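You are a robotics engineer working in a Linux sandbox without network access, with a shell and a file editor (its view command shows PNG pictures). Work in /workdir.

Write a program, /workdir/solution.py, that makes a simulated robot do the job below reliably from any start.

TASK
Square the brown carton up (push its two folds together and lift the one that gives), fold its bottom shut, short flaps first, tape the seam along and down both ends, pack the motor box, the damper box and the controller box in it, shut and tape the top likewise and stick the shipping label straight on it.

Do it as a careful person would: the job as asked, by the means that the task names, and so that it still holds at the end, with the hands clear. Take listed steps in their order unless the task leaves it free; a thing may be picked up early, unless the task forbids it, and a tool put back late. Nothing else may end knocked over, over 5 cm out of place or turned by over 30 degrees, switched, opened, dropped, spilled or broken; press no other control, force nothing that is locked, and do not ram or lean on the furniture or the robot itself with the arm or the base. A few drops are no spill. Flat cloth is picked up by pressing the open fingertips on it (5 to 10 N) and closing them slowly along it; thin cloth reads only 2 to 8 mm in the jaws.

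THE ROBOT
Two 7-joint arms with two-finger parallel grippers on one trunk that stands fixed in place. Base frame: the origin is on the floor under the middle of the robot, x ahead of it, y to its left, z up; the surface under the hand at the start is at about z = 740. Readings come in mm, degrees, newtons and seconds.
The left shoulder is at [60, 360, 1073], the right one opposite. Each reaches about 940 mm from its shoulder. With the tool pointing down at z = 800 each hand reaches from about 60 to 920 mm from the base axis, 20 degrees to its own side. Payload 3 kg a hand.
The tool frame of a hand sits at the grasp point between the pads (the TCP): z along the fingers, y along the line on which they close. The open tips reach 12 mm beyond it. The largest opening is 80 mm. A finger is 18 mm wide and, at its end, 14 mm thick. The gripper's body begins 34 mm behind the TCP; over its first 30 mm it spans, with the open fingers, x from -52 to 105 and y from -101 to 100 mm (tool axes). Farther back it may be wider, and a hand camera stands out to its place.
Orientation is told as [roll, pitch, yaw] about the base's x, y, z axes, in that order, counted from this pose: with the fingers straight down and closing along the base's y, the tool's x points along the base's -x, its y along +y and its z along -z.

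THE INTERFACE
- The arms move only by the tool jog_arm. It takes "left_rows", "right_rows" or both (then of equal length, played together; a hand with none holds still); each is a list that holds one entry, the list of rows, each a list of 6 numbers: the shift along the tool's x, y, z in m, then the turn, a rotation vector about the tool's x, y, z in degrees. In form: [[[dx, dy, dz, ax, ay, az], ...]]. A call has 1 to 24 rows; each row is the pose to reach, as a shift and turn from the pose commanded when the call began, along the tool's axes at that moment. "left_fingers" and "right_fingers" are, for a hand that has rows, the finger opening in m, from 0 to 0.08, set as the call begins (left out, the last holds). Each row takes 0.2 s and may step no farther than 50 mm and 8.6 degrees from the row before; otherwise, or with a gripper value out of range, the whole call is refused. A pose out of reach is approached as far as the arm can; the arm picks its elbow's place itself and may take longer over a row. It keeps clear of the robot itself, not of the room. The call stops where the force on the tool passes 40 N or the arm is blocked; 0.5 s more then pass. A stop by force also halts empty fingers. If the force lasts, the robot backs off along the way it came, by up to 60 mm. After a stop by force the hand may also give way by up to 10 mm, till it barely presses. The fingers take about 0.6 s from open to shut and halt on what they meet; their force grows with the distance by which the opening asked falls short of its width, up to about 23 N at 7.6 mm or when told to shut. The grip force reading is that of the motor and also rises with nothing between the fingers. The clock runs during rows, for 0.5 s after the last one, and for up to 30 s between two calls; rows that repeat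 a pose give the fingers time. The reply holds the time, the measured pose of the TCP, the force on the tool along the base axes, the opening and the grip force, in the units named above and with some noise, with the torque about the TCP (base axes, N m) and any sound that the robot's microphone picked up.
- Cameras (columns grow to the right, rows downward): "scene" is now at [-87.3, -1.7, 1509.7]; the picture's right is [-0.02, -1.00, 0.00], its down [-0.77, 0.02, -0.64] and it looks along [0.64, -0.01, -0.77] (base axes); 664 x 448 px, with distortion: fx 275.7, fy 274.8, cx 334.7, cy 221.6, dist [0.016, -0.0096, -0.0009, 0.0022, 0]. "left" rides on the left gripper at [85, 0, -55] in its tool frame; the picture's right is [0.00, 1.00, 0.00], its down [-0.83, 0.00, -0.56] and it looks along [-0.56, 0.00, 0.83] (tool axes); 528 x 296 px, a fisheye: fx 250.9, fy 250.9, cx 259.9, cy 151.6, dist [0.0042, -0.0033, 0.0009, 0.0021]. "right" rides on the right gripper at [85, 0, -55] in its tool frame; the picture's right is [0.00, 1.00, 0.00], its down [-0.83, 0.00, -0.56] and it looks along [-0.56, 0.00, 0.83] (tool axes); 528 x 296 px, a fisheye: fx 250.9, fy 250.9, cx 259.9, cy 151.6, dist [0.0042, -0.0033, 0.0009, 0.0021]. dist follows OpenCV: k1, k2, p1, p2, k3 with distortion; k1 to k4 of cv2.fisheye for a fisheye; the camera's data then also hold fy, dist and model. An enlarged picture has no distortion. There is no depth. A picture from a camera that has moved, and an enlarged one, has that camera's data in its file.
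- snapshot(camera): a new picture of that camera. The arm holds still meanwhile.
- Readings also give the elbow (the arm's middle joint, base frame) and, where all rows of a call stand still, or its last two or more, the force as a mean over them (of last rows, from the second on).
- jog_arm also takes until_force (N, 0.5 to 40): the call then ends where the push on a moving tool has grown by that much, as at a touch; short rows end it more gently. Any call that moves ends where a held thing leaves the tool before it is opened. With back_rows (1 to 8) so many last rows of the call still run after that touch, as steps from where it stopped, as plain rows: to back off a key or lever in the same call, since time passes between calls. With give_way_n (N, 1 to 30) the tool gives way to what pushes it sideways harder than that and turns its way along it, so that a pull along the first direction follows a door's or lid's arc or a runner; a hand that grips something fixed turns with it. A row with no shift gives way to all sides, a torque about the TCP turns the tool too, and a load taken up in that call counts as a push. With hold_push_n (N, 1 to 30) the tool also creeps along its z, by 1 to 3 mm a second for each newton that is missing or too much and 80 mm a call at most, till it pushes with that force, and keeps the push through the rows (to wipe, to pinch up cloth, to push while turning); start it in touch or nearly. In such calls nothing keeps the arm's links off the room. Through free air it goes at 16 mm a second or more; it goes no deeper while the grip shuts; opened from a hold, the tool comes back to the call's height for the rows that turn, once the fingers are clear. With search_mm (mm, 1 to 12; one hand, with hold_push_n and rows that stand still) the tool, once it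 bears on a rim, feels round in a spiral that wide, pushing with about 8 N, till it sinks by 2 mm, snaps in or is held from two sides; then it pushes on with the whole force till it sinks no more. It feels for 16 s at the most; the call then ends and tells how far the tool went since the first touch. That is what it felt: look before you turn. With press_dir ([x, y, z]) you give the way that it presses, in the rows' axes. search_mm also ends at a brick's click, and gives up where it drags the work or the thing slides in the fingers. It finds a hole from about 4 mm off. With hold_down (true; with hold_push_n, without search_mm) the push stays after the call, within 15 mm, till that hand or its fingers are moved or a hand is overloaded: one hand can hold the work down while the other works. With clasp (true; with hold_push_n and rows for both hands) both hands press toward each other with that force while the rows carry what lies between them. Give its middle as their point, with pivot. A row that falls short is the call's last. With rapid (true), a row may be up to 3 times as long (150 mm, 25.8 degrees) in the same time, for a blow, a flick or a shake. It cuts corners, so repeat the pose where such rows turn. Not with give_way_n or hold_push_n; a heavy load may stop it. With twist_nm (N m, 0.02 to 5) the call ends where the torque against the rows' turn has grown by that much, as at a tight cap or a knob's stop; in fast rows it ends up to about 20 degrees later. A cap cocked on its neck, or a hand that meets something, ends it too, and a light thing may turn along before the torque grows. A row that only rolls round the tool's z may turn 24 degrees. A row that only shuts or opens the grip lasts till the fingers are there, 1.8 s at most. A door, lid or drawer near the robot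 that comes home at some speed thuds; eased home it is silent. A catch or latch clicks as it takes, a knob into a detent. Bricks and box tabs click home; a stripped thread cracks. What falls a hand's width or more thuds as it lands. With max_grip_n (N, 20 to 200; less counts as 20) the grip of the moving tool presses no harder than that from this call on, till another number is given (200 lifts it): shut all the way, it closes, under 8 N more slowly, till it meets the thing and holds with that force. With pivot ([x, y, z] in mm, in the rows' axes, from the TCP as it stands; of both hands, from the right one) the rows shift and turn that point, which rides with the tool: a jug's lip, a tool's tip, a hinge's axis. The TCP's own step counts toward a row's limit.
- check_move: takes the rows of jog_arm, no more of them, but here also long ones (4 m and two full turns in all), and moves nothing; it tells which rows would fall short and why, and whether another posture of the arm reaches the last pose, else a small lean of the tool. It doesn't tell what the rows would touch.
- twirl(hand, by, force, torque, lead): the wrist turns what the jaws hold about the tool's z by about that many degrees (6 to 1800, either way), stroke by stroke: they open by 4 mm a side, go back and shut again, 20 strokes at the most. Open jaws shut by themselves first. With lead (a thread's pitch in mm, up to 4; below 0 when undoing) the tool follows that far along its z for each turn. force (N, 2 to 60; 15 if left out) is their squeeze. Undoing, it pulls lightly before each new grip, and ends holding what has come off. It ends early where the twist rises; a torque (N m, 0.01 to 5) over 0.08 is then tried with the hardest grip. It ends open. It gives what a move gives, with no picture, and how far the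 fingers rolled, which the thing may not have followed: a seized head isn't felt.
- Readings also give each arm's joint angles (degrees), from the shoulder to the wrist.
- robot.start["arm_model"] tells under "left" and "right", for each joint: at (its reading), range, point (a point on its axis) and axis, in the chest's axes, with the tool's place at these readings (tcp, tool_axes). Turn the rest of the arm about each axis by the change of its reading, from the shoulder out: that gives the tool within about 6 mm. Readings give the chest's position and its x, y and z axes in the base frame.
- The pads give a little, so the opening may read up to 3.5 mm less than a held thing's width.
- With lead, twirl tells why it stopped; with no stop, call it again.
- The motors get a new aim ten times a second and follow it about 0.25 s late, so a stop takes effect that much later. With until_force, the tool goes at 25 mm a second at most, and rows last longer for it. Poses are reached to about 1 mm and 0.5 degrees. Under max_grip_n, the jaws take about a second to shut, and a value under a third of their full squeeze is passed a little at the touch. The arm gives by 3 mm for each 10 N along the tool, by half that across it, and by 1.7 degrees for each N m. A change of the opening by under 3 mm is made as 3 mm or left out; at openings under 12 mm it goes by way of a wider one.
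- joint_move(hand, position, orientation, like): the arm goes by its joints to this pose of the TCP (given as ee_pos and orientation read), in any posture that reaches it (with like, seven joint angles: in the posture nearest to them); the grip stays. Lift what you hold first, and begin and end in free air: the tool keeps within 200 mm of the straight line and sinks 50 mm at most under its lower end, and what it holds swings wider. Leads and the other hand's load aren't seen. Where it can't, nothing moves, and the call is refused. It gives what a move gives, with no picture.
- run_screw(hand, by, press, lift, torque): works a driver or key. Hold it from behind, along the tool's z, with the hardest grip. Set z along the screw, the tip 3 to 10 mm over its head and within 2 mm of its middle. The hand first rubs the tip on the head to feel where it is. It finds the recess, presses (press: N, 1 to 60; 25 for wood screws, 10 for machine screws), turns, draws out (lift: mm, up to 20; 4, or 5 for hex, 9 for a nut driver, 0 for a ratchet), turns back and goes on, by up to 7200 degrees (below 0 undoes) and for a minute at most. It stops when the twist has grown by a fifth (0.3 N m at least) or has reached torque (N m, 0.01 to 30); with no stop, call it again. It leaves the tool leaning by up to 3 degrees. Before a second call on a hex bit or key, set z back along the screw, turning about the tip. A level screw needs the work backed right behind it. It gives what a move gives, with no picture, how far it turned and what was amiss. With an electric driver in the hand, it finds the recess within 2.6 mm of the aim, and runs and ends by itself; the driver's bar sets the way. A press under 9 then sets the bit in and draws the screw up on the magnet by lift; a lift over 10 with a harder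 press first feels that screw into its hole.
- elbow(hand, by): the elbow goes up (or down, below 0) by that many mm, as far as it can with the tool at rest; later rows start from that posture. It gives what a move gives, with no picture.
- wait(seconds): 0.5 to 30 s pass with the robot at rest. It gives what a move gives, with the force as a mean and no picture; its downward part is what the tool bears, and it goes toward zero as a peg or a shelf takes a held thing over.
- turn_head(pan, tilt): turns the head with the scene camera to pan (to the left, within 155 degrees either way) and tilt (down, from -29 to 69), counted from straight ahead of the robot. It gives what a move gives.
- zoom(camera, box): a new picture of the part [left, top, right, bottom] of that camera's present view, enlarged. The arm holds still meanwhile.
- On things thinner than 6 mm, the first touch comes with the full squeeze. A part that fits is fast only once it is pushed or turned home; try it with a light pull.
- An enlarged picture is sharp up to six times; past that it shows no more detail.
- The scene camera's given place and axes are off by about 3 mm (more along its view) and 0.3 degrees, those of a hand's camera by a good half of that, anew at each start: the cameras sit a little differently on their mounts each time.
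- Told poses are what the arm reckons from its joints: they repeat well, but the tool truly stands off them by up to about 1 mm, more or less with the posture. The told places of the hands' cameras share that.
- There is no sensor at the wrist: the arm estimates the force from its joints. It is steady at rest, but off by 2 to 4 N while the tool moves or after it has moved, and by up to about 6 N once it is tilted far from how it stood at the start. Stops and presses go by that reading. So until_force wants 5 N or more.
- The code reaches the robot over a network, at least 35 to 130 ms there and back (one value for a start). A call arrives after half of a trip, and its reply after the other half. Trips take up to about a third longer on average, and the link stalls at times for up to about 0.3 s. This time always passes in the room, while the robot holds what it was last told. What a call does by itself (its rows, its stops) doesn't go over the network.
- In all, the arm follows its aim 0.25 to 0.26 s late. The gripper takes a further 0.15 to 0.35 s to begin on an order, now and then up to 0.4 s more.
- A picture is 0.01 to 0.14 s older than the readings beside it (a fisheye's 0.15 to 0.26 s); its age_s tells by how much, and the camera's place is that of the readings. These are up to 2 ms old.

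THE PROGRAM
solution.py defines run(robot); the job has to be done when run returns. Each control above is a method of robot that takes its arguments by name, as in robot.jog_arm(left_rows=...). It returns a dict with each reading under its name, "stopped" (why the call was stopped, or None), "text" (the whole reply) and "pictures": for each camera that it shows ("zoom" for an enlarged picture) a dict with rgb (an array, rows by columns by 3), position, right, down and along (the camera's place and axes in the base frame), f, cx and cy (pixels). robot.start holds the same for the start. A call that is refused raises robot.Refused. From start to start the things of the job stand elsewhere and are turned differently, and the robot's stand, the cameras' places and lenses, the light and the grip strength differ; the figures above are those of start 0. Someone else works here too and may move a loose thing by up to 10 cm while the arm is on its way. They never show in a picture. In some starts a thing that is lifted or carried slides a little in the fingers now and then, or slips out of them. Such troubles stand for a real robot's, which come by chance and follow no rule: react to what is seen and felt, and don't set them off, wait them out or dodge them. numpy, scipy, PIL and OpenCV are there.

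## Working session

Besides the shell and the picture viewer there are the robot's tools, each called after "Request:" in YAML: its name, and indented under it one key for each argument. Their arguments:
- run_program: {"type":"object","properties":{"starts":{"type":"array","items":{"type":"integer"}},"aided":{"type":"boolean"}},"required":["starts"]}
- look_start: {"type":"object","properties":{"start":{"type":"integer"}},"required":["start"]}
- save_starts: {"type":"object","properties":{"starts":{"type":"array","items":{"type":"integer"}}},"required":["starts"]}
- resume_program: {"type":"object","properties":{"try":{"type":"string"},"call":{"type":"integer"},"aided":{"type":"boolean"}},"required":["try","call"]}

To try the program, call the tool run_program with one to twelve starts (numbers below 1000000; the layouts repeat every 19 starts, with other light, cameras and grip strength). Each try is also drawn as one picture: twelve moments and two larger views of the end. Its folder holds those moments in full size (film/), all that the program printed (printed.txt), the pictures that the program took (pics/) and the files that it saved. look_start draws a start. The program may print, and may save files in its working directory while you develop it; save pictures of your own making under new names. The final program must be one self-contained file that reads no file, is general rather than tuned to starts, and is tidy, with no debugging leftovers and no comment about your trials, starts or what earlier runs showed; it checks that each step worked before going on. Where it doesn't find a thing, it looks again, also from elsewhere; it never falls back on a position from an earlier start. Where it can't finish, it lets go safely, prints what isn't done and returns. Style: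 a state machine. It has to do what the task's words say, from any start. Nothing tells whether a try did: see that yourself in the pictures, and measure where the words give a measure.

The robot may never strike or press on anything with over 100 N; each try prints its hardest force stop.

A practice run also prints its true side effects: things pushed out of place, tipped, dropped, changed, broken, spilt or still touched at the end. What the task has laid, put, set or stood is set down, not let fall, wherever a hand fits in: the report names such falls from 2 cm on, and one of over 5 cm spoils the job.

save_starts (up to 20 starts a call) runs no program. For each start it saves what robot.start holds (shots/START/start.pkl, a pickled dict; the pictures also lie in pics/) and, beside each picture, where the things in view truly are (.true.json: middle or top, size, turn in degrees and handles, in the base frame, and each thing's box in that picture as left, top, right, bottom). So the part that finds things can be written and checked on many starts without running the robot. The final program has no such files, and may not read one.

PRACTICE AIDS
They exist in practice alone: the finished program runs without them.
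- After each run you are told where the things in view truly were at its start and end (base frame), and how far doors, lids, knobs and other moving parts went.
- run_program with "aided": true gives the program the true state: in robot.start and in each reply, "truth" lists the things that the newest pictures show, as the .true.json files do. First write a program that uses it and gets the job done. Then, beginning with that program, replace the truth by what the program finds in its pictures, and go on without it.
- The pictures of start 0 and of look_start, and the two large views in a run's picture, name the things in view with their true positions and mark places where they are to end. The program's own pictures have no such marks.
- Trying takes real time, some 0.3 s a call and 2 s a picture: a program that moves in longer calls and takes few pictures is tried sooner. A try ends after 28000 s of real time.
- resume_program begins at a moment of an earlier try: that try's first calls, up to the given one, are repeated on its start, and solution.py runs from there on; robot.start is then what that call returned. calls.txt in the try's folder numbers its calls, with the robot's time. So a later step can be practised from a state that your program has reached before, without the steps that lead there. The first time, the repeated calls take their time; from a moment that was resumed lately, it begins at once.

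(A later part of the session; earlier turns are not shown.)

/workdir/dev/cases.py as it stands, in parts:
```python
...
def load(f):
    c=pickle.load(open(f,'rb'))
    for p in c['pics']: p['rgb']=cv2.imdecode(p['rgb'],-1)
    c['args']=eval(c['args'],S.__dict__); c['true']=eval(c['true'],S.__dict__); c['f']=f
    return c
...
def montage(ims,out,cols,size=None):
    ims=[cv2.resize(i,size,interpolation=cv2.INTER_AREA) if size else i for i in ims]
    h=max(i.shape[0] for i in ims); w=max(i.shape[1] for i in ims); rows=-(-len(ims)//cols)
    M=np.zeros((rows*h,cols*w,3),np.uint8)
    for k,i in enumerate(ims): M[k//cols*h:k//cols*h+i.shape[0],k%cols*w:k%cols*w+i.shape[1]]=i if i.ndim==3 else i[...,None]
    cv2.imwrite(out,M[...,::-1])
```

```bash
cd /workdir && wc -l src/*.py && cat src/h_job.py
```

```text
   94 src/a_geometry.py
   62 src/b_kinematics.py
  213 src/c_things.py
  195 src/d_poses.py
  118 src/e_arms.py
  201 src/f_plans.py
  308 src/g_eyes.py
  728 src/h_job.py
 1919 total


# ---------------------------------------------------------------- the job

STEPS = ["square the carton", "fold the bottom shut", "tape the bottom", "turn the carton upright",
         *[f"pack the {name}" for name in BOX_SIZES], "fold the top shut", "tape the top", "stick the label on"]
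TRIES = 8


class Job:
    """The state machine. Each state is a method that ends with a look at the work; what is seen picks the next."""

    def __init__(self, robot):
        self.robot = robot
        self.arms = Arms(robot)
        self.eyes = Eyes(robot, self.arms)
        self.bench = None
        self.carton = Carton(0, 0, -95, LYING, 2)
        self.outcome = None
        self.things, self.bumps, self.views = {}, [], []
        self.squaring_site = self.folding_site = self.taping_site = self.gun_home = None
        self.put_back = None
        self.tries, self.jammed = 0, False
        self.done = set()

    def run(self, state):
        visits = Counter()
        while state and visits[state, len(self.done)] < TRIES:
            visits[state, len(self.done)] += 1
            self.tries = visits[state, len(self.done)]
            try:
                state()
                state = self.next_state()
            except Exception as trouble:
                print(f"{state.__name__}: {trouble}")
                if isinstance(trouble, Slip):
                    self.put_back = None
                self.let_go()
                state = self.survey
        self.let_go()
        missing = [step for step in STEPS if step not in self.done]
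        print("Not done: " + ", ".join(missing) if missing else "All done.")

    def next_state(self):
        carton = self.carton
        if "tape the top" in self.done:
            if "stick the label on" in self.done:
                return None
            return self.rub_label if see_label(self.views, carton) else self.lay_label
        if self.boxes_in(self.needed_room()):
            return self.clear_table
        if carton.stance == LYING:
            if abs(carton.shear - 90) < 14:
                self.done.add("square the carton")
                return self.stand_carton
            return self.square if self.can_square() else self.slide_carton
        if carton.stance == UPRIGHT:
            self.done.add("turn the carton upright")
            if self.loose_boxes():
                return self.spread_flaps if max(carton.left, carton.right) > -28 else self.pack
        elif "tape the bottom" in self.done:
            return self.roll_over
        if min(carton.near, carton.far) < 60:
            if self.jammed or max(carton.left, carton.right) > 7:
                return self.spread_flaps if self.stands_at(self.taping_site) else self.turn_for_long_flaps
            if min(carton.left, carton.right) < -22:
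                return self.raise_flaps
            return self.fold_short_flaps if self.stands_at(self.folding_site) else self.turn_for_short_flaps
        if min(carton.left, carton.right) < 32:
            return self.fold_long_flaps if self.stands_at(self.taping_site) else self.turn_for_long_flaps
        self.done.add("fold the top shut" if carton.stance == UPRIGHT else "fold the bottom shut")
        return self.tape

    def stands_at(self, site):
        return self.carton.offset(site) < 18 and abs(self.carton.yaw - site.yaw) < 5

    def can_square(self):
        things = self.obstacles(*BOX_SIZES)
        return squaring_plan(self.carton).rating(things) > min(20, squaring_plan(self.squaring_site).rating(things) - 8)

    def loose_boxes(self):
        return [name for name in BOX_SIZES if f"pack the {name}" not in self.done]

    def boxes_in(self, room):
        return [name for name in BOX_SIZES if name in self.things and self.things[name].distance(room) < 12]

    def needed_room(self):
        return self.squaring_room() if self.carton.stance == LYING else self.working_room()

    def working_room(self):
        """The room near the table that taping, turning over and packing will take."""
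        points = np.vstack([working_plan(self.taping_site).points(), hand_points(gun_grip(self.gun_home), 50)])
        return points[points[:, 2] < TABLE + 70]

    def squaring_room(self):
        """The room near the table that sliding the flat carton, squaring it and standing it up will take."""
        carton = self.carton
        site = carton if carton.shear > 20 or self.can_square() else self.squaring_site
        standing = replace(site, stance=BOTTOM_UP, shear=90)
        points = [standing.toward(self.folding_site, share).points() for share in (0, 0.5, 1)]
        points += [carton.toward(site, share).points() for share in (0, 0.33, 0.67)]
        if "square the carton" in self.done or abs(carton.shear - 90) < 14:
            points += [hand_points(lifting_pose(carton, back)) for back in (0, 50)]
        else:
            points.append(squaring_plan(site).points())
        points = np.vstack(points)
        return points[points[:, 2] < TABLE + 70]

    def obstacles(self, *without):
        return [self.bench, *self.bumps] + [thing for name, thing in self.things.items() if name not in without]

    # ------------------------------------------------------------ getting there and away

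    def safe_height(self):
        top = max(carton.blocks()[0].height for carton in self.shapes()[:2])
        return TABLE + max(260, top + 90)

    def overheads(self, hand, pose):
        """Poses at a safe height over another, drawn in towards the shoulder more and more."""
        high = shifted(pose, Z * max(0, self.safe_height() - hand_points(pose)[:, 2].min()))
        inward = heading(bearing(SHOULDER[hand] - pose[0]))
        options = [shifted(high, inward * way) for way in range(0, 260, 25)]
        return [option for option in options
                if Plan([(hand, option)], margin=80).rating([self.bench], 10) > 10] or options

    def approach(self, hand, pose, then=None):
        self.arms.travel(hand, self.overheads(hand, pose)[::2], then or pose)

    def innermost_first(self, point):
        """The order in which the hands can take up places on either side of a point."""
        return sorted(HANDS, key=lambda hand: SIDE[hand] * (self.arms.aim[hand][0] - point)[1])

    def approach_both(self, pose_of, first, then):
        for hand in self.innermost_first(self.carton.at()):
            self.approach(hand, pose_of(self.carton, hand, *first), pose_of(self.carton, hand, *then))

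    def rise(self, *hands):
        """Lift hands out of the work."""
        ways = {}
        for hand in hands:
            pose, top = self.arms.aim[hand], self.overheads(hand, self.arms.aim[hand])[0]
            ways[hand] = [shifted(pose, Z * (top[0] - pose[0])[2] * 0.6), top]
        self.arms.glide(**ways)

    def let_go(self):
        """Put back what is held, open the hands and take them to rest."""
        def withdraw(hand):
            fingers = self.arms.aim[hand][1][:, 2]
            self.arms.grip(hand, self.arms.width(hand) + 20)
            if fingers[2] > -0.7:
                self.arms.shift(hand, -50 * fingers, step=15)
            self.rise(hand)

        steps = [self.put_back] if self.put_back else []
        self.put_back = None
        steps += [lambda hand=hand: withdraw(hand) for hand in HANDS
                  if self.arms.aim[hand][0][2] < self.safe_height() - 1]
        steps += [lambda hand=hand: self.arms.rest(hand) for hand in HANDS]
        for step in steps:
            try:
                step()
            except (Trouble, self.robot.Refused) as trouble:
                print(f"letting go: {trouble}")

    # ------------------------------------------------------------ looking

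    def view(self, hand, point, distance, azimuths):
        """Bring a hand's camera over a point, as near to the first of some sides as suits the arm."""
        def pose(azimuth, pull, sink):
            inward = heading(bearing(SHOULDER[hand] - point))
            return viewing_pose(point + pull * inward, distance - sink, azimuth)

        (azimuth, pull, sink), _ = choose(
            list(product(azimuths, (0, 60, 120), (0, 60))), lambda option: Plan([(hand, pose(*option))]), [self.bench],
            lambda option: 0.25 * abs(option[0] - azimuths[0]) + 0.2 * (option[1] + option[2]))
        self.arms.travel(hand, [pose(azimuth + SIDE[hand] * more, pull, sink) for more in (0, 15, 30)])

    def overviews(self):
        """Views of the table: the scene camera's and, as long as more are wanted, the hands'."""
        self.arms.rest(*HANDS)
        yield self.eyes.overview()
        for hand, ahead, across in (("left", 200, 180), ("right", 250, 600), ("right", 200, 300)):
            point = np.array([self.bench.front + ahead, self.bench.left - across, TABLE])
            self.view(hand, point, 520, [SIDE[hand] * side for side in (100, 130, 160)])
            picture = self.eyes.close_up(hand, point, 420)
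            self.arms.rest(hand)
            yield picture

    def look_round(self):
        """Find the carton and the loose things, wherever they are."""
        wanted = [CARTON, GUN, LABEL] + self.loose_boxes()
        for picture in self.overviews():
            self.bench = self.bench or see_bench(picture)
            for name in list(wanted):
                try:
                    if name == CARTON:
                        self.carton, self.outcome = spot_carton(picture, self.bench, self.shapes()), None
                    else:
                        self.things[name] = spot(name, picture, self.bench)
                    wanted.remove(name)
                except Lost:
                    pass
            if not wanted:
                break
        if self.carton.stance == UPRIGHT:
            wanted += self.boxes_in(self.carton.spread(grid(range(-80, 81, 20), (-40, 0, 40), (10,))))
        self.things = {name: thing for name, thing in self.things.items() if name not in wanted}
        if CARTON in wanted or wanted and self.taping_site is None:
            raise Lost("not to be found: " + ", ".join(wanted))

    def found(self, name):
        if name not in self.things:
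            raise Lost(f"the {name} is not to be found")
        return self.things[name]

    def shapes(self):
        """What the carton may be like: as the work in hand is to leave it, or as it was last seen."""
        shapes = [self.outcome, self.carton] if self.outcome else [self.carton]
        if self.carton.stance == LYING:
            shapes += [replace(self.carton, shear=shear) for shear in (2, 25, 45, 65, 88) if shear != self.carton.shear]
        return shapes

    def look_at_carton(self):
        """Measure the carton with both hand cameras."""
        outline = self.shapes()[0].blocks()[0]
        middle = outline.at(up=outline.height / 2)
        for hand in self.innermost_first(middle):
            self.view(hand, middle, 440, [SIDE[hand] * side for side in (100, 115, 130, 145, 85)])
        self.views = [self.eyes.close_up(hand, middle, 240) for hand in HANDS]
        self.carton, self.outcome = see_carton(self.views, self.shapes()), None

    def look_down_at(self, hand, name, pose):
        """Measure a thing from above the pose that is to take it."""
        hover = shifted(pose, 150 * Z)
        self.approach(hand, hover, pose)
        self.arms.move(hand, hover, grip=80)
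        expected = self.things[name]
        picture = self.eyes.close_up(hand, expected.at(up=40), 190 if name == GUN else 110)
        self.things[name] = seen = see(name, picture, expected)
        if seen.offset(expected) > 20 or abs(seen.yaw - expected.yaw) > 15:
            raise Trouble(f"the {name} has moved")
        return seen

    # ------------------------------------------------------------ boxes

    def reach_for(self, name, hand, pose, opening):
        """Go the last of the way to a box warily. A place where the hand is stopped is avoided from then on."""
        try:
            self.arms.move(hand, pose, step=8, mode=WARY)
        except Trouble:
            self.bumps.append(bump(self.arms.aim[hand], opening, self.obstacles(name) + [self.carton]))
            raise

    def take_box(self, hand, name, box, hold):
        self.things[name] = box
        box = self.look_down_at(hand, name, box_grip(box, *hold))
        grip = box_grip(box, *hold)
        self.arms.move(hand, shifted(grip, 40 * Z), grip=jaw_opening(box))
        self.reach_for(name, hand, grip, jaw_opening(box))
        if abs(self.arms.grip(hand, 0) - box.width) > 7:
            raise Trouble(f"the {name} is not in the hand")
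        return grip

    def release_box(self, hand, box):
        self.arms.grip(hand, box.width + 13)
        self.arms.shift(hand, 20 * Z, step=8)
        self.bumps = []

    def park(self, names, room):
        """Move one of some boxes, or else one that hems them in, out of the room that is needed now."""
        span = range(-100, 101, 25)
        near = np.vstack([self.things[name].spread(grid(span, span, (0,))) for name in names])
        neighbours = [name for name in self.boxes_in(near) if name not in names]
        for least, (boxes, kept_free) in product((16, 4), ((names, room), (neighbours, np.vstack([room, near])))):
            if (any(self.carry_off(name, kept_free, least) for name in boxes)
                    or any(self.nudge(name, least) for name in boxes)):
                return
        raise Trouble("a box is hemmed in")

    def carry_off(self, name, room, least):
        """Carry a box out of some room, if that can be done; best to where it is handy later."""
        things = self.obstacles(name) + [self.carton]
        ways = [(hand, *choose_taking(hand, self.things[name], things)) for hand in ("right", "left")]
        ways = sorted((way for way in ways if way[3] > least), key=lambda way: -min(25, way[3]))
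        later = np.vstack([room, self.working_room()])
        demands = (later, 25, 42, True), (later, 16, 30, True), (later, 16, 30, False), (room, 10, 30, False)
        for demand, (hand, box, hold, _) in product(demands, ways):
            spot = self.free_spot(name, hand, box, hold, *demand)
            if spot:
                self.carry(name, hand, box, hold, spot)
                return True
        return False

    def free_spot(self, name, hand, box, hold, room, least, apart, handy):
        bench, things = self.bench, self.obstacles(name) + [self.carton]
        packing = packing_carton(self.taping_site), self.obstacles(name)
        others = [self.things[other] for other in BOX_SIZES if other in self.things and other != name]
        spots = [replace(box, x=x, y=y, yaw=yaw) for x in bench.front + np.arange(40, 420, 15)
                 for y in bench.left - np.arange(30, 880, 15) for yaw in range(-135, 181, 45)
                 if hand == "right" or y > -150]
        spots.sort(key=lambda spot: spot.offset(box) + 0.2 * abs(wrap(spot.yaw - box.yaw)))
< truncated lines 311-433 >
...*keys, step):
            arms.move("right", *[raising_pose(carton, *key) for key in keys], step=step)
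            return arms.force("right") @ carton.e

        for up in (0, -1.5, 1.5):
            if push((2, -14, up), (2, 22, up), step=4) > 12:
                if push((6, 22, up), (10, 19, up), (15, 15), (20, 11), (30, 8), step=6) < 16:
                    return
                push((15, 15), (2, 15, up), step=8)
            push((2, -14, up), step=6)
        raise Trouble("neither fold gives")

    def stand_carton(self):
        """Lift the squared carton by a flap and stand it bottom up."""
        arms, carton, site = self.arms, self.carton, self.folding_site
        way = choose_tipping(carton, site, self.obstacles())
        arms.rest("right")
        self.approach("left", lifting_pose(carton, 60), lifting_pose(carton))
        arms.move("left", lifting_pose(carton, 60), grip=36)
        arms.move("left", lifting_pose(carton), step=12, mode=WARY)
        self.pinch()
        self.outcome = replace(site, shear=carton.shear)
        arms.move("left", *way[:-1], step=18, swing=5)
        arms.move("left", way[-1], step=4)
        self.unpinch()
        self.look_at_carton()

    def pinch(self):
        if not 0.8 < self.arms.grip("left", 0) < 8:
            raise Trouble("the flap is not in the hand")

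    def unpinch(self):
        self.arms.grip("left", 30)
        self.arms.shift("left", -45 * self.arms.aim["left"][1][:, 2], step=15)
        self.rise("left")

    def turn_carton(self, site):
        """Slide the open carton to a site by its left flap."""
        carton = self.carton
        self.outcome = goal = carton.toward(site, 1)
        self.arms.rest("right")
        self.approach("left", pinching_pose(carton, 50))
        self.arms.move("left", pinching_pose(carton, 50), grip=44)
        self.arms.move("left", pinching_pose(carton), step=12, mode=WARY)
        self.pinch()
        self.arms.move("left", *[pinching_pose(carton.toward(goal, share)) for share in np.linspace(0, 1, 6)[1:]],
                       step=8, swing=3)
        self.unpinch()
        self.look_at_carton()

    def turn_for_short_flaps(self):
        self.turn_carton(self.folding_site)

    def turn_for_long_flaps(self):
        self.turn_carton(self.taping_site)

    def fold_short_flaps(self):
        """Fold both short flaps well past flat, so that they stay down. They jam on a long flap that leans in."""
        arms, carton = self.arms, self.carton
        self.approach_both(short_flap_pose, (0, 110, 15, 25), (60, 60))
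        arms.move_both(short_flap_pose, carton, (0, 110, 15, 25), grip=80, step=25)
        arms.move_both(short_flap_pose, carton, (0, 60, 15, 15), step=10, mode=WARY)
        self.jammed = True
        arms.move_both(short_flap_pose, carton, (0, 60), (20, 60), (40, 60), step=5, mode=WARY)
        self.jammed = False
        arms.move_both(short_flap_pose, carton, (60, 60), (80, 60), (90, 57, 20), (100, 52, 25), (105, 40, 20),
                       (115, 32), (135, 30, 10), (150, 30, 8), (161, 30, 5), step=5.5)
        self.robot.wait(seconds=4)
        self.carton = replace(carton, near=86, far=86)
        arms.move_both(short_flap_pose, carton, (135, 30, 10), (120, 30), (90, 30), (45, 45), (0, 80, 15, 20), step=10)
        self.rise(*HANDS)
        self.look_at_carton()

    def swing_long_flaps(self, goal, rest):
        """Push both long flaps in to an angle, from which they spring back to another."""
        arms, carton = self.arms, self.carton
        start = min(carton.left, carton.right, 0) - 22
        self.outcome = replace(carton, left=rest, right=rest)
        self.approach_both(long_flap_pose, (start, 105), (goal,))
        arms.move_both(long_flap_pose, carton, (start, 105), grip=60, step=20)
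        arms.move_both(long_flap_pose, carton, (start,), step=10, mode=WARY)
        arms.move_both(long_flap_pose, carton, *[(angle,) for angle in np.linspace(start, goal, 9)[1:]], step=5.5)
        self.robot.wait(seconds=3)
        back = rest - 15
        arms.move_both(long_flap_pose, carton, *[(angle,) for angle in np.linspace(goal, back, 4)[1:]],
                       (back - 10, 100), step=10)
        self.rise(*HANDS)
        self.look_at_carton()

    def fold_long_flaps(self):
        self.swing_long_flaps(86, 50)

    def raise_flaps(self):
        self.swing_long_flaps(6, -7)

    def tape(self):
        """Tape the upper seam, unless it is seen to be taped."""
        if not self.is_taped():
            self.use_gun()
            self.look_at_carton()
            if not self.is_taped():
                raise Trouble("the tape has gaps")
        if self.carton.stance == UPRIGHT:
            self.carton = replace(self.carton, left=90, right=90, sealed=True)
        self.done.add("tape the top" if self.carton.stance == UPRIGHT else "tape the bottom")

    def is_taped(self):
        carton = self.carton
        if min(carton.left, carton.right) < 72:
            return False
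        self.arms.rest(*HANDS)
        return see_tape([self.eyes.close_up("scene", carton.at(up=carton.rim), 170)] + self.views, carton)

    def use_gun(self):
        """Hold the long flaps down, fetch the gun, lay the tape and put the gun back."""
        arms, carton = self.arms, self.carton
        gun = self.look_down_at("right", GUN, gun_grip(self.found(GUN), lean=0))
        self.approach("left", seam_holding_pose(carton, 70), seam_holding_pose(carton, 0))
        arms.move("left", seam_holding_pose(carton, 75), grip=78)
        arms.move("left", seam_holding_pose(carton, -4), step=6)
        grip = self.take_gun(gun)
        self.put_back = lambda: self.lay_gun(gun)
        beside = shifted(taping_pose(carton, 560 - carton.x, 45), -130 * carton.n)
        arms.move("right", shifted(grip, 70 * Z), shifted(grip, 190 * Z + min(0, 560 - grip[0][0]) * X), beside,
                  taping_pose(carton, 150, 35), step=25, swing=5)
        self.lay_tape()
        arms.move("left", side_holding_pose(carton, 30), side_holding_pose(carton, 120, 60), step=20)
        self.put_back = None
        self.lay_gun(gun)
        self.rise(*HANDS)

    def take_gun(self, gun):
        """A finger first pushes the gun a little by its roll, so that it is held at just the right place."""
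        pushed = gun.moved(7 * gun.e)
        self.arms.move("right", shifted(gun_grip(gun), 45 * Z), grip=46)
        self.arms.move("right", gun_grip(gun), step=10, mode=WARY)
        self.arms.move("right", *[gun_grip(pushed, -30)] * 3, gun_grip(pushed), step=3)
        if not 17 < self.arms.grip("right", 0) < 27:
            raise Trouble("the tape gun is not in the hand")
        return gun_grip(pushed)

    def lay_tape(self):
        """Run the roller up the far end, along the seam and down the near end. Tape that takes is heard to rip."""
        arms, carton, handle, longer = self.arms, self.carton, self.arms.width("right"), 0

        def roll(*keys, **how):
            arms.heard.clear()
            arms.move("right", *[taping_pose(carton, *key, longer=longer) for key in keys], **how)
            if arms.width("right") > handle + 3:
                raise Trouble("the tape gun has twisted in the hand")
            return arms.heard["rip"]

        for along in (116, 112, 108):
            roll((137, 0), (137, -48), step=20)
            if roll((along, -48), (along, -4), step=4.5):
                break
        else:
            raise Trouble("the tape does not take")
        self.outcome = replace(carton, left=90, right=90, near=90, far=90)
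        roll((117, 8), (115, 15), (102, 15), step=3)
        longer = arms.bear_down("right", 9) + 7
        if longer < -6:
            raise Trouble("the roller has missed the carton's top")
        roll((55, 8), step=5)
        arms.move("left", seam_holding_pose(carton, 30), side_holding_pose(carton, 60, 56),
                  side_holding_pose(carton, 20), grip=60)
        arms.move("left", side_holding_pose(carton, -5), step=4)
        roll((0, 6.5, 24), (-70, 3.5, 50), (-112, 3.5, 50), step=6, swing=3)
        roll((-124, 6.5, 50), (-131, 0, 50), (-131, -8, 50), (-118, -12, 50), step=3)
        for along in (-115, -110):
            if roll((along, -14, 50), (along, -48, 50), step=4):
                break
            roll((-127, -48, 50), (-127, -10, 50), step=8)
        roll((-150, -48, 50), (-170, -20, 40), (-170, 60, 25), step=8)

    def lay_gun(self, gun):
        grip = gun_grip(gun)
        self.arms.shift("right", 60 * Z, step=20)
        self.arms.move("right", shifted(grip, 220 * Z), shifted(grip, 20 * Z), step=30, swing=5)
        self.arms.move("right", shifted(grip, Z / 2), step=5)
        self.arms.grip("right", 50)
        self.arms.shift("right", 50 * Z, step=20)

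    def roll_over(self):
        """Clasp the carton and roll it a quarter turn away, twice, so that it stands on its bottom."""
        arms, carton = self.arms, self.carton
        site = rolled_site(self.taping_site, ON_END if carton.stance == BOTTOM_UP else UPRIGHT)
        goal, flaps = carton.toward(site, 1), 90 if site.stance == ON_END else 0

        def rolling(start, hand, roll, *key):
            return clasping_pose(start.toward(goal, min(1, roll / 45)), hand, roll, *key)

        self.approach_both(rolling, (0, 0, 50), (0, 0, 0))
        arms.move_both(rolling, carton, (0, 100, 50), (0, 0, 15), grip=50 if carton.stance == BOTTOM_UP else 70)
        arms.move_both(rolling, carton, (0, 0, -4), step=4)
        self.outcome = replace(site, left=flaps, right=flaps, near=flaps, far=flaps)
        arms.move_both(rolling, carton, *[(roll, 10, -4) for roll in range(0, 91, 10)], step=10, swing=4)
        arms.move_both(rolling, carton, (90, -0.5, -4), (90, -0.5, 12), step=3.5)
        arms.move_both(rolling, carton, (90, 20, 50))
        self.rise(*HANDS)
        self.look_at_carton()

    def spread_flaps(self):
        """Bend the long flaps outward, to make room for the hand."""
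        arms, carton = self.arms, self.carton
        start = -np.clip(max(carton.left, carton.right), 0, 20)
        self.outcome, self.jammed = replace(carton, left=-39, right=-39), False
        self.approach_both(spreading_pose, (start, 110, 14), (40, 58))
        arms.move_both(spreading_pose, carton, (start, 110, 14), grip=60, step=20)
        arms.move_both(spreading_pose, carton, (start, 60, 14), step=10, mode=WARY)
        arms.move_both(spreading_pose, carton, (20, 60), (40, 58), (60, 55), (80, 55), step=6)
        arms.move_both(spreading_pose, carton, (50, 58), (20, 62), (10, 100, 5), step=15)
        self.rise(*HANDS)
        self.look_at_carton()

    def pack(self):
        """Put the next box into the carton, unless it is seen to be there. First move it if there is no room for the hand."""
        name = self.loose_boxes()[0]
        if not see_packed(name, self.views, self.carton):
            box, rating = packing_grip(name, self.found(name), self.carton, self.obstacles(name))
            if rating < (20 if self.tries < 4 else 3):
                return self.park([name], self.working_room())
            self.put_in(name, box)
            self.look_at_carton()
            if not see_packed(name, self.views, self.carton):
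                raise Trouble(f"the {name} is not in the carton")
        self.things.pop(name, None)
        self.done.add(f"pack the {name}")

    def put_in(self, name, box):
        arms, carton, berth = self.arms, self.carton, BERTHS[name]
        arms.rest("left")
        grip = self.take_box("right", name, box, berth.hold)
        way = packing_way(name, self.things[name], carton)
        over, goal = way[-1], box_grip(packed_box(carton, name), *berth.hold)
        aside = shifted(goal, berth.sidestep * carton.n)
        way_in = [shifted(over, -60 * Z), shifted(aside, 70 * Z)]
        self.put_back = lambda: arms.move("right", way[0], grip, step=15)
        arms.move("right", *way, step=30)
        self.put_back = None
        arms.raise_elbow("right")
        arms.move("right", *way_in, step=15)
        arms.move("right", shifted(aside, 35 * Z), shifted(goal, 20 * Z), goal, step=6)
        self.release_box("right", box)
        arms.move("right", *way_in[::-1], over, step=14)
        self.rise("right")

    def lay_label(self):
        """Peel the label off its feeder, lay one end down and let go once the left hand presses on that."""
        arms, carton = self.arms, self.carton
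        pinch = choose_pinch(self.found(LABEL), self.obstacles(LABEL) + [carton])
        target = stuck_label(carton)
        arms.rest("left")
        label = self.look_down_at("right", LABEL, peeling_pose(self.things[LABEL], pinch, 48, 4))

        def peeling(*keys):
            return [peeling_pose(label, pinch, *key) for key in keys]

        def laying(*keys):
            return [laying_pose(target, pinch, *key) for key in keys]

        def dabbing(*keys):
            return [dabbing_pose(target, *key) for key in keys]

        arms.move("right", *peeling((90, 20)), grip=36)
        arms.move("right", *peeling((75, 3), (40, 3), (19 + 31 * cos(pinch.pitch), 31 * sin(pinch.pitch))), step=6)
        arms.grip("right", 0)
        arms.move("right", *peeling((38, 45), (45, 80), (70, 130)), step=8)
        self.rise("right")
        arms.travel("right", laying((61, 190), (100, 220)), *laying((88, 42)))
        self.approach("left", *dabbing((-170, 150, 60), (-42, 0, 0)))
        arms.move("left", *dabbing((-130, 80, 50)), grip=16)
        arms.move("right", *laying((58, 108)), step=15)
        arms.move("right", *laying((58, 88), (70, 66), (88, 42)), step=4)
        arms.move("left", *dabbing((-60, 10, 20), (-42, 0, 10)), step=15)
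        arms.move("left", *dabbing((-42, 0, -3)), step=3)
        arms.grip("right", 30)
        arms.move("right", *laying((112, 38), (135, 45)), step=4)
        arms.shift("right", 60 * Z, 120 * Z - 220 * target.n - 80 * target.e)
        arms.move("left", *dabbing((-42, 0, 12)), step=4)
        self.rise("left")
        self.look_at_carton()

    def rub_label(self):
        """Press the label on all over."""
        arms, label = self.arms, see_label(self.views, self.carton)
        arms.rest("right")
        self.approach("left", dabbing_pose(label, -40, 0, 0))
        arms.move("left", dabbing_pose(label, -40, 0, 25), grip=0)
        for along in (-40, 0, 40):
            arms.move("left", *[dabbing_pose(label, along, across, up)
                                for across in (0, 26, -26) for up in (12, 3, 0, -2.5, -2.5, 12)], step=15)
        self.rise("left")
        self.look_at_carton()
        label = see_label(self.views, self.carton)
        if label is None:
            raise Trouble("the label has come off")
        if abs(label.yaw - self.carton.yaw) > 5:
            print("The label is askew.")
        self.done.add("stick the label on")


def run(robot):
    job = Job(robot)
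    job.run(job.survey)
```

```bash
cd /workdir && sed -n 308,436p src/h_job.py
```

```text
        return None

    def carry(self, name, hand, box, hold, spot):
        self.arms.rest(OTHER[hand])
        grip, goal = self.take_box(hand, name, box, hold), box_grip(spot, *hold)
        way = carrying_way(hand, self.things[name], spot, hold, self.obstacles(name) + [self.carton])
        self.put_back = lambda: self.arms.move(hand, way[0], grip, step=15)
        self.arms.move(hand, *way, shifted(goal, 12 * Z), step=25)
        self.arms.move(hand, goal, step=4)
        self.put_back = None
        self.release_box(hand, spot)
        self.things[name] = spot
        self.rise(hand)

    def nudge(self, name, least):
        """Push a box that the jaws cannot get at away from what hems it in, if that can be done."""
        arms = self.arms
        raking = choose_raking(self.things[name], self.bench, self.obstacles(name) + [self.carton], least)
        if raking is None:
            return False
        hand, hold, start, goal = raking
        arms.rest(OTHER[hand])
        error = self.look_down_at(hand, name, raking_pose(start, *hold)).at() - start.at()
        start, goal = start.moved(error), goal.moved(error)
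        arms.move(hand, raking_pose(start, *hold, 4, 60), grip=0)
        self.reach_for(name, hand, raking_pose(start, *hold, 4), 0)
        self.reach_for(name, hand, raking_pose(goal, *hold), 0)
        arms.move(hand, raking_pose(goal, *hold, 5), raking_pose(goal, *hold, 5, 40), step=10)
        self.things[name] = replace(self.things[name], x=goal.x, y=goal.y)
        self.rise(hand)
        self.look_down_at(hand, name, raking_pose(goal, *hold))
        return True

    # ------------------------------------------------------------ states

    def survey(self):
        """Find everything anew. The first time, true the scene camera by the hands' and share out the table."""
        self.look_round()
        rough = self.carton
        self.look_at_carton()
        if self.taping_site is None:
            self.eyes.scene_error += np.clip(rough.at(SHORT / 2) - self.carton.at(SHORT / 2), -20, 20)
            carton, self.bench = self.carton, None
            self.look_round()
            self.carton, self.gun_home = carton, self.things[GUN]
            self.squaring_site, self.folding_site, self.taping_site = choose_sites(
                carton, self.bench, self.obstacles(*BOX_SIZES))

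    def clear_table(self):
        room = self.needed_room()
        self.park(self.boxes_in(room), room)
        if not self.boxes_in(room):
            self.look_at_carton()

    def slide_carton(self):
        """Bring the flat carton to where both hands can get at its folds; one hand only if the other cannot reach."""
        arms, carton, site, things = self.arms, self.carton, self.squaring_site, self.obstacles()
        way = [carton.toward(site, share) for share in (0, 0.33, 0.67, 1)]
        holds = {"left": choose_pressing("left", way, things, [(-75, -25), (-40, -40), (-60, -90), (0, -90)]),
                 "right": choose_pressing("right", way, things, [(215, -25), (185, 25)])}
        if min(rating for _, rating in holds.values()) < 8:
            way = [carton.moved(share * (site.at(SHORT / 2) - carton.at(SHORT / 2))) for share in (0, 0.4, 0.8)]
            holds = {"right": choose_pressing("right", way, things, [(75, -25), (120, -25)])}
            arms.rest("left")

        def pressing(*keys):
            return {hand: [pressing_pose(place, *hold, up) for place, up in keys] for hand, (hold, _) in holds.items()}

        for hand in self.innermost_first(carton.at(SHORT / 2)):
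            if hand in holds:
                self.approach(hand, *pressing((carton, 0))[hand])
        arms.glide(**pressing((carton, 80), (carton, 12)), grip=0)
        arms.glide(**pressing((carton, -5)), step=4)
        self.outcome = way[-1]
        arms.glide(**pressing(*[(place, -5) for place in way[1:]]), step=10, swing=2.5)
        arms.glide(**pressing((way[-1], 15)), step=6)
        self.rise(*holds)
        self.look_at_carton()

    def square(self):
        """Push the two folds together, lift the one that gives and swing it past square."""
        arms, carton, start = self.arms, self.carton, self.carton.shear

        def raising(*keys):
            return [raising_pose(carton, *key) for key in keys]

        poses = {"left": backing_pose(carton, start, 10), "right": raising_pose(carton, start, -14)}
        for hand in self.innermost_first(carton.at(SHORT / 2)):
            self.approach(hand, poses[hand])
        arms.glide(left=[backing_pose(carton, start, 10, up) for up in (100, 25)],
                   right=raising((start, -14, 100), (start, -14, 25)), grip=80)
        arms.glide(left=[backing_pose(carton, start, 10)], right=raising((start, -14)), step=5, mode=WARY)
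        arms.move("left", backing_pose(carton, start), step=5)
        if start < 8:
            self.break_folds()
        else:
            arms.move("right", *raising((start, -14, -4), (start, 2, -4)), step=5)
        keys = [(shear, 120 / shear) for shear in (20, 32, 45, 60, 70, 76) if shear > (start if start > 8 else 40)]
        if keys:
            arms.glide(left=[backing_pose(carton, shear) for shear, _ in keys], right=raising(*keys), step=7)
        arms.press("right", 22, *[arms.aim["right"]] * 20)
        self.outcome = replace(carton, shear=85)
        arms.move("left", *[backing_pose(carton, *key) for key in ((90, 12, 20), (90, 60, 110), (45, 190, 260))])
        for force, shears in ((22, (max(start, 76), 84, 92, 100)), (10, (100, 105, 110, 115, 120, 125))):
            poses = raising(*[(shear,) for shear in shears])
            arms.press("right", force, *[shifted(pose, arms.aim["right"][0] - poses[0][0]) for pose in poses], step=7)
        arms.move("right", *raising((135,)), step=4)
        self.robot.wait(seconds=8)
        arms.move("right", *raising((120, 0, 4), (105, 0, 6), (90, -3, 8), (80, -8, 25)), step=8)
        self.rise("right")
        self.look_at_carton()

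    def break_folds(self):
        """Squeeze the flat carton and lift its right fold; the push eases if the walls part."""
        arms, carton = self.arms, self.carton

        def push(*keys, step):
            arms.move("right", *[raising_pose(carton, *key) for key in keys], step=step)
            return arms.force("right") @ carton.e

        for up in (0, -1.5, 1.5):
            if push((2, -14, up), (2, 22, up), step=4) > 12:
                if push((6, 22, up), (10, 19, up), (15, 15), (20, 11), (30, 8), step=6) < 16:
                    return
                push((15, 15), (2, 15, up), step=8)
            push((2, -14, up), step=6)
        raise Trouble("neither fold gives")

    def stand_carton(self):
```

```bash
cd /workdir && cat src/g_eyes.py
```

```text
# ---------------------------------------------------------------- seeing

CAMERA_PLACE = np.array([85.0, 0, -55])
CAMERA_AXES = np.array([[0, 1, 0], [-0.827, 0, -0.562], [-0.562, 0, 0.827]])
CARTON, TAPE, GUN, LABEL = "carton", "tape", "tape gun", "shipping label"

# Hue, its tolerance and least strength, counted from the colour of the table.
TINTS = {CARTON: (-58, 11, 0.24), TAPE: (-60, 9, 0.6), GUN: (-8, 13, 0.5), "motor box": (133, 22, 0.25),
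         "damper box": (-80, 10, 0.48), "controller box": (-143, 22, 0.33)}


class Lost(Trouble):
    """A thing is not where it was looked for."""


class View:
    """A picture without distortion, and where it was taken from."""

    def __init__(self, picture, table_tint=None):
        self.origin = np.array(picture["position"])
        self.axes = np.array([picture["right"], picture["down"], picture["along"]])
        self.f, self.centre = picture["f"], np.array([picture["cx"], picture["cy"]])
        levels = np.log(cv2.GaussianBlur(picture["rgb"].astype(np.float32), (0, 0), 0.8) + 4)
        self.light = levels[..., 1]
        self.pixels = np.dstack(np.indices(self.light.shape)[::-1])
        tint = levels[..., [0, 2]] - levels[..., [1]]
        self.table_tint = self.find_table_tint(tint) if table_tint is None else table_tint
        red, blue = np.moveaxis(tint - self.table_tint, 2, 0)
        self.hue, self.strength = np.degrees(np.arctan2(blue, red)), np.hypot(red, blue)

    def find_table_tint(self, tint):
        """Of the greys at table height the table's is the bluest."""
        greys = tint[self.within((400, 800), (-600, 200)) & (np.abs(tint).max(2) < 0.3)]
        if len(greys) < 500:
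            raise Lost("the table is not in view")
        blueness = greys[:, 1] - greys[:, 0]
        return np.median(greys[np.abs(blueness - np.percentile(blueness, 75)) < 0.04], axis=0)

    def project(self, points):
        rays = (points - self.origin) @ self.axes.T
        return rays[..., :2] / np.maximum(rays[..., 2:], 5) * self.f + self.centre

    def lift(self, pixels, up=0):
        """The points at a height over the table that pixels show."""
        rays = (pixels - self.centre) / self.f @ self.axes[:2] + self.axes[2]
        return self.origin + rays * (TABLE + up - self.origin[2]) / np.minimum(rays[..., 2:], -1e-3)

    def within(self, xs, ys, up=0):
        x, y, _ = np.moveaxis(self.lift(self.pixels, up), 2, 0)
        return (x > xs[0]) & (x < xs[1]) & (y > ys[0]) & (y < ys[1])

    def scale(self, point):
        return self.f / ((point - self.origin) @ self.axes[2])

    def cover(self, solids):
        """The pixels that some convex solids would cover."""
        mask = np.zeros(self.light.shape, np.uint8)
        for solid in solids:
            cv2.fillConvexPoly(mask, cv2.convexHull((self.project(solid) * 16).astype(np.int32)), 1, shift=4)
        return mask

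    def tinted(self, name):
        hue, tolerance, strength = TINTS[name]
        return (np.abs(wrap(self.hue - hue)) < tolerance) & (self.strength > strength)

    def table(self):
        return self.strength < 0.05

    def white(self):
        return (self.strength < 0.22) & (self.light > np.percentile(self.light[self.table()], 60) + 0.25)

    def clue(self, name, where=True, convex=False):
        """For each pixel: 1 where it shows the thing, -1 where it does not, 0 where it may hide it."""
        if name == LABEL:
            return np.where(closed(self.white() & where, 5), 1, -1).astype(np.float32)
        own, plain = self.tinted(name), self.strength < TINTS[name][2]
        own &= where
        if convex or name in BOX_SIZES:
            own = filled(own & largest_patch(closed(opened(own, 2), self.f // 25)))
            plain |= self.tinted(CARTON)
        return np.where(own, 1, np.where(plain, -1, 0)).astype(np.float32)

    def carton_clue(self, expected):
        """Tape may be on the carton or on a roll beside it; what is packed or stuck on is part of the carton."""
        clue = self.clue(CARTON, convex=expected.sealed)
        if expected.stance == UPRIGHT:
            clue[binary_fill_holes(clue > 0)] = 1
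        if not expected.sealed:
            clue[opened(self.tinted(TAPE), 5)] = 0
        return clue


def closed(mask, size):
    return cv2.morphologyEx(mask.astype(np.uint8), cv2.MORPH_CLOSE, np.ones((int(size),) * 2)) > 0


def opened(mask, size):
    return cv2.morphologyEx(mask.astype(np.uint8), cv2.MORPH_OPEN, np.ones((int(size),) * 2)) > 0


def largest_patch(mask):
    _, patches, stats, _ = cv2.connectedComponentsWithStats(mask.astype(np.uint8), connectivity=4)
    return patches == 1 + stats[1:, cv2.CC_STAT_AREA].argmax() if len(stats) > 1 else mask


def filled(mask):
    hull = np.zeros(mask.shape, np.uint8)
    if mask.any():
        cv2.fillConvexPoly(hull, cv2.convexHull(cv2.findNonZero(mask.astype(np.uint8))), 1)
    return hull > 0


class Fit:
    """Matches a thing's outline to the clues in some views."""

    def __init__(self, name, views, clues=None):
        self.name, self.views = name, views
        self.clues = [cv2.GaussianBlur(clue, (0, 0), 1.2) for clue in clues or [view.clue(name) for view in views]]

    def score(self, thing):
        solids = thing.solids()
        return sum(float(cv2.multiply(clue, view.cover(solids), dtype=cv2.CV_32F).sum())
                   for view, clue in zip(self.views, self.clues))

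    def improve(self, thing, steps, halvings):
        """Pattern search over some of a thing's fields."""
        best = self.score(thing)
        for scale in 0.5 ** np.arange(halvings + 1):
            for _ in range(12):
                before = best
                for (name, step), sign in product(steps.items(), (1, -1)):
                    trial = replace(thing, **{name: getattr(thing, name) + sign * step * scale})
                    score = self.score(trial)
                    if score > best + 2 * step * scale:
                        thing, best = trial, score
                if best == before:
                    break
        return thing

    def best(self, guesses, steps, halvings):
        rough = [self.improve(guess, steps, 1) for guess in guesses]
        return self.improve(max(rough, key=self.score), steps, halvings)

    def match(self, thing):
        """The share of the telling pixels in and near the outline that agree with it, in the worst view."""
        shares = []
        for view, clue in zip(self.views, self.clues):
            cover = view.cover(thing.solids())
            near = cv2.dilate(cover, np.ones((3, 3)), iterations=int(np.sqrt(cover.sum()) / 12)) > cover
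            inside = clue[cover > 0]
            agreed, against = (inside > 0.3).sum(), (inside < -0.3).sum() + (clue[near] > 0.3).sum()
            shares.append(agreed / max(agreed + against, 0.3 * cover.sum(), 1))
        return min(shares)

    def checked(self, thing, least):
        if self.match(thing) < least:
            raise Lost(f"the {self.name} is not to be seen")
        return thing


def density(view, mask, size):
    """The share of a mask in a square of some size on the table, round each pixel."""
    return cv2.blur(mask.astype(np.float32), (int(size * view.scale(np.array([600, -150, TABLE]))),) * 2)


def peak(view, values, up):
    return view.lift(view.pixels.reshape(-1, 2)[values.argmax()], up)[:2]


def see_bench(view):
    table = opened(view.table() & ~view.white() & view.within((200, 1100), (-800, 500)), 3)
    table &= largest_patch(closed(table | opened(view.tinted(CARTON), 9), 7))
    x, y, _ = view.lift(view.pixels[table]).T
    front, left = np.percentile(x, 0.3) - 2, np.percentile(y, 99.7) + 4
    white = opened(view.white(), 3)
    border = white & ~np.roll(white, -1, axis=0) & np.roll(view.table() & ~white, -4, axis=0)
    foot = view.lift(view.pixels[border & view.within((front + 300, front + 600), (left - 780, left - 220))])
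    if len(foot) < 50:
        raise Lost("the leaflet is not to be seen")
    lines = [(yaw, depth) for yaw in np.arange(-15, 15.5, 1) for depth in (foot @ heading(yaw))[::5]]
    yaw, depth = max(lines, key=lambda line: (np.abs(foot @ heading(line[0]) - line[1]) < 4).sum())
    ends = np.percentile(foot[np.abs(foot @ heading(yaw) - depth) < 5] @ heading(yaw + 90), (1, 99))
    middle = depth * heading(yaw) + ends.mean() * heading(yaw + 90)
    return Bench(front, left, Block(*middle[:2], yaw, 0, max(420, 830 - np.ptp(ends)), 265))


def on_bench(view, bench, up):
    return view.within((bench.front - 40, bench.front + 560), (bench.left - 980, bench.left + 110), up)


def spot(name, view, bench):
    """Find the gun, the label or a box anywhere on the table."""
    clue = view.clue(name, on_bench(view, bench, 30))
    if name == LABEL:
        dark = view.light < np.median(view.light[view.table()]) - 0.4
        place = peak(view, density(view, clue > 0, 65) ** 2 * density(view, dark & view.table(), 150), 75)
        guesses = [Label(*place, yaw) for yaw in (140, 180, 220)]
    elif name == GUN:
        place = peak(view, density(view, clue > 0, 65), 55)
        guesses = [Gun(*(place - along * heading(yaw)[:2]), yaw) for yaw in range(-60, 61, 30) for along in (36, -89)]
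    else:
        place = peak(view, density(view, clue > 0, 70), 25)
        guesses = [Block(*place, yaw, *BOX_SIZES[name]) for yaw in (0, 45, 90, 135)]
    fit = Fit(name, [view], [clue])
    return fit.checked(fit.best(guesses, dict(x=8, y=8, yaw=10), 3), 0.5)


def see(name, view, expected):
    """Measure the gun, the label or a box from near by."""
    near = view.within((expected.x - 200, expected.x + 200), (expected.y - 110, expected.y + 110), 40)
    fit = Fit(name, [view], [view.clue(name, near)])
    guesses = [replace(expected, yaw=expected.yaw + angle) for angle in (0, -15, 15)]
    return fit.checked(fit.best(guesses, dict(x=4, y=4, yaw=4), 4), 0.75)


def spot_carton(view, bench, expected):
    """Find the carton anywhere on the table, in one of some expected shapes."""
    card = opened(view.tinted(CARTON) & ~view.tinted(TAPE), 3)
    patch = largest_patch(card & on_bench(view, bench, 0))
    if patch.sum() < 500:
        raise Lost("the carton is not to be seen")
    guesses = []
    for carton, angle in product(expected, (0, -30, 30)):
        carton = replace(carton, yaw=carton.yaw + angle)
        outline = carton.blocks()[0]
        shift = view.lift(view.pixels[patch].mean(0), outline.height / 2) - outline.at()
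        guesses.append(carton.moved(shift))
    fit = Fit(CARTON, [view], [view.carton_clue(expected[-1])])
    return fit.checked(fit.best(guesses, dict(x=16, y=16, yaw=8), 3), 0.7)


def see_carton(views, expected):
    """Measure the carton from two sides; it should be much like one of those expected."""
    fit = Fit(CARTON, views, [view.carton_clue(expected[-1]) for view in views])
    steps = dict(x=6, y=6, yaw=3)
    carton = fit.best(expected, steps, 1)
    if carton.shear > 2 and carton.stance != ON_END:
        steps["shear"] = 4
    if carton.stance in (BOTTOM_UP, UPRIGHT) and not carton.sealed:
        steps.update(left=8, right=8)
        for flap in ("left", "right", "near", "far"):
            carton = max((replace(carton, **{flap: getattr(carton, flap) + change}) for change in range(-90, 91, 15)),
                         key=lambda trial: fit.score(trial) - 8 * abs(getattr(trial, flap) - getattr(carton, flap)))
    return fit.checked(fit.improve(carton, steps, 4), 0.85)


def see_tape(views, carton):
    """Whether tape covers the seam and the near end: each stretch is redder than the card beside it."""
    def redness(view, along, across, up):
        patch = view.cover([carton.spread(grid(along, across, carton.rim + np.array(up)))]) > 0
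        return np.median(view.strength[patch] * cos(view.hue[patch])) if patch.any() else np.nan

    def taped(view, along, up):
        bare = np.mean([redness(view, along, across, up) for across in ((36, 60), (-60, -36))])
        return redness(view, along, (-8, 8), up) > bare + 0.08

    seam = all(any(taped(view, (along, along + 20), (2,)) for view in views) for along in range(-100, 100, 20))
    return seam and all(taped(views[0], (-LONG / 2 - CARD,), up) for up in ((-10, -22), (-22, -34)))


def see_label(views, carton):
    """Measure the label on top of the carton, if it is there."""
    tops = [view.cover(carton.part(0, 0, LONG + 10, SHORT + 20, 0, carton.rim).solids()) > 0 for view in views]
    fit = Fit(LABEL, views, [np.where(filled(opened(view.white() & top, 3)), 1, -1).astype(np.float32)
                             for view, top in zip(views, tops)])
    label = fit.improve(stuck_label(carton), dict(x=8, y=8, yaw=4), 4)
    return label if fit.match(label) > 0.6 else None


def see_packed(name, views, carton):
    """Whether a few square centimetres of a box's colour show in the carton's mouth."""
    mouth = carton.part(0, 0, LONG, SHORT, 0, carton.rim).solids()
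    return any((opened(view.tinted(name), 3) * view.cover(mouth)).sum() > 300 * view.scale(carton.at(up=50)) ** 2
               for view in views)


class Eyes:
    """Takes enlarged pictures of places in the room."""

    def __init__(self, robot, arms):
        self.robot, self.arms = robot, arms
        self.cameras = robot.start["pictures"]
        self.table_tints = {}
        self.scene_error = np.zeros(3)

    def close_up(self, name, point, radius):
        camera = self.cameras[name]
        if name in HANDS:
            origin, axes = self.arms.pose(name)
            ray = CAMERA_AXES @ (axes.T @ (point - origin) - CAMERA_PLACE)
            pixel = unit(ray[:2]) * np.arccos(unit(ray)[2])
            reach = radius / np.linalg.norm(ray)
        else:
            ray = np.array([camera["right"], camera["down"], camera["along"]]) @ (point - camera["position"])
            pixel, reach = ray[:2] / ray[2], radius / ray[2]
        corners = camera["f"] * (pixel + [[-reach], [reach]]) + (camera["cx"], camera["cy"])
        box = np.clip(corners, 0, np.array(camera["rgb"].shape[1::-1]) - 1)
        picture = self.robot.zoom(camera=name, box=box.astype(int).ravel().tolist())["pictures"]["zoom"]
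        view = View(picture, self.table_tints.get(name))
        self.table_tints[name] = view.table_tint
        if name == "scene":
            view.origin -= self.scene_error
        return view

    def overview(self):
        return self.close_up("scene", np.array([620, -180, TABLE]), 450)
```

```bash
cd /workdir && ls runs/086_start62 | head -80; ls runs/086_start62/pics | wc -l
```

```text
calls.txt
case_003_see_bench.pkl
case_003_spot_carton.pkl
case_003_spot_con.pkl
case_003_spot_dam.pkl
case_003_spot_mot.pkl
case_003_spot_shi.pkl
case_003_spot_tap.pkl
case_007_see_carton.pkl
case_010_see_bench.pkl
case_010_spot_carton.pkl
case_010_spot_con.pkl
case_010_spot_dam.pkl
case_010_spot_mot.pkl
case_010_spot_shi.pkl
case_010_spot_tap.pkl
case_013_see_mot.pkl
case_028_see_dam.pkl
case_044_see_carton.pkl
case_065_see_carton.pkl
case_086_see_carton.pkl
case_106_see_carton.pkl
case_124_see_carton.pkl
case_137_see_carton.pkl
case_150_see_carton.pkl
case_162_see_carton.pkl
case_165_see_tap.pkl
case_220_see_carton.pkl
case_220_see_tape.pkl
case_224_spot_carton.pkl
case_224_spot_con.pkl
case_224_spot_dam.pkl
case_224_spot_mot.pkl
case_224_spot_shi.pkl
case_224_spot_tap.pkl
case_228_see_carton.pkl
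case_228_see_tape.pkl
case_234_see_tap.pkl
case_289_see_carton.pkl
case_289_see_tape.pkl
case_293_spot_carton.pkl
case_293_spot_con.pkl
case_293_spot_dam.pkl
case_293_spot_mot.pkl
case_293_spot_shi.pkl
case_293_spot_tap.pkl
case_297_see_carton.pkl
case_297_see_tape.pkl
case_303_see_tap.pkl
case_358_see_carton.pkl
case_358_see_tape.pkl
case_362_spot_carton.pkl
case_362_spot_con.pkl
case_362_spot_dam.pkl
case_362_spot_mot.pkl
case_362_spot_shi.pkl
case_362_spot_tap.pkl
case_366_see_carton.pkl
case_366_see_tape.pkl
case_372_see_tap.pkl
case_427_see_carton.pkl
case_427_see_tape.pkl
film
film.png
moves.txt
pics
printed.txt
solution.py
states.txt
truth.json
300
```

```bash
cd /workdir && cat dev/cases.py && cat > tmp/tv.py <<'E'
import sys; sys.path.insert(0,'dev'); import cases
ims=[]
for f in sys.argv[2:]:
    c=cases.load(f)
    ims+=[p['rgb'] for p in c['pics']]
cases.montage(ims,sys.argv[1],3,600)
E
python tmp/tv.py tmp/m.png runs/086_start62/case_220_see_tape.pkl runs/086_start69/$(ls runs/086_start69 | grep see_tape | head -1) runs/086_start74/$(ls runs/086_start74 | grep see_tape | head -1)
```

```text
import pickle,cv2,glob,sys,numpy as np
sys.path[:0]=['/workdir/dev','/workdir/tmp']
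src=''.join(open(f).read() for f in sorted(glob.glob('/workdir/src/*.py')))
open('/workdir/tmp/all.py','w').write(src)
import importlib; S=importlib.import_module('all')
pt=open('/workdir/dev/patch.py').read(); exec(pt[pt.index('def true_carton'):pt.index('def keep')],S.__dict__)
np.set_printoptions(suppress=True, precision=1, legacy='1.25')
def load(f):
    c=pickle.load(open(f,'rb'))
    for p in c['pics']: p['rgb']=cv2.imdecode(p['rgb'],-1)
    c['args']=eval(c['args'],S.__dict__); c['true']=eval(c['true'],S.__dict__); c['f']=f
    return c
def files(pat,runs='*'): return sorted(glob.glob(f'/workdir/runs/{runs}/case_*_{pat}.pkl'))
def montage(ims,out,cols,size=None):
    ims=[cv2.resize(i,size,interpolation=cv2.INTER_AREA) if size else i for i in ims]
    h=max(i.shape[0] for i in ims); w=max(i.shape[1] for i in ims); rows=-(-len(ims)//cols)
    M=np.zeros((rows*h,cols*w,3),np.uint8)
    for k,i in enumerate(ims): M[k//cols*h:k//cols*h+i.shape[0],k%cols*w:k%cols*w+i.shape[1]]=i if i.ndim==3 else i[...,None]
    cv2.imwrite(out,M[...,::-1])Traceback (most recent call last):
  File "/workdir/tmp/tv.py", line 6, in <module>
    cases.montage(ims,sys.argv[1],3,600)
    ~~~~~~~~~~~~~^^^^^^^^^^^^^^^^^^^^^^^
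  File "/workdir/dev/cases.py", line 15, in montage
    ims=[cv2.resize(i,size,interpolation=cv2.INTER_AREA) if size else i for i in ims]
         ~~~~~~~~~~^^^^^^^^^^^^^^^^^^^^^^^^^^^^^^^^^^^^^
cv2.error: OpenCV(4.12.0) :-1: error: (-5:Bad argument) in function 'resize'
> Overload resolution failed:
>  - Can't parse 'dsize'. Input argument doesn't provide sequence protocol
>  - Can't parse 'dsize'. Input argument doesn't provide sequence protocol
```

```bash
cd /workdir && sed -i 's/3,600)/3,(520,440))/' tmp/tv.py && python tmp/tv.py tmp/m.png runs/086_start62/case_220_see_tape.pkl runs/086_start69/$(ls runs/086_start69 | grep see_tape | head -1) runs/086_start74/$(ls runs/086_start74 | grep see_tape | head -1)
```

```text
(no output)
```

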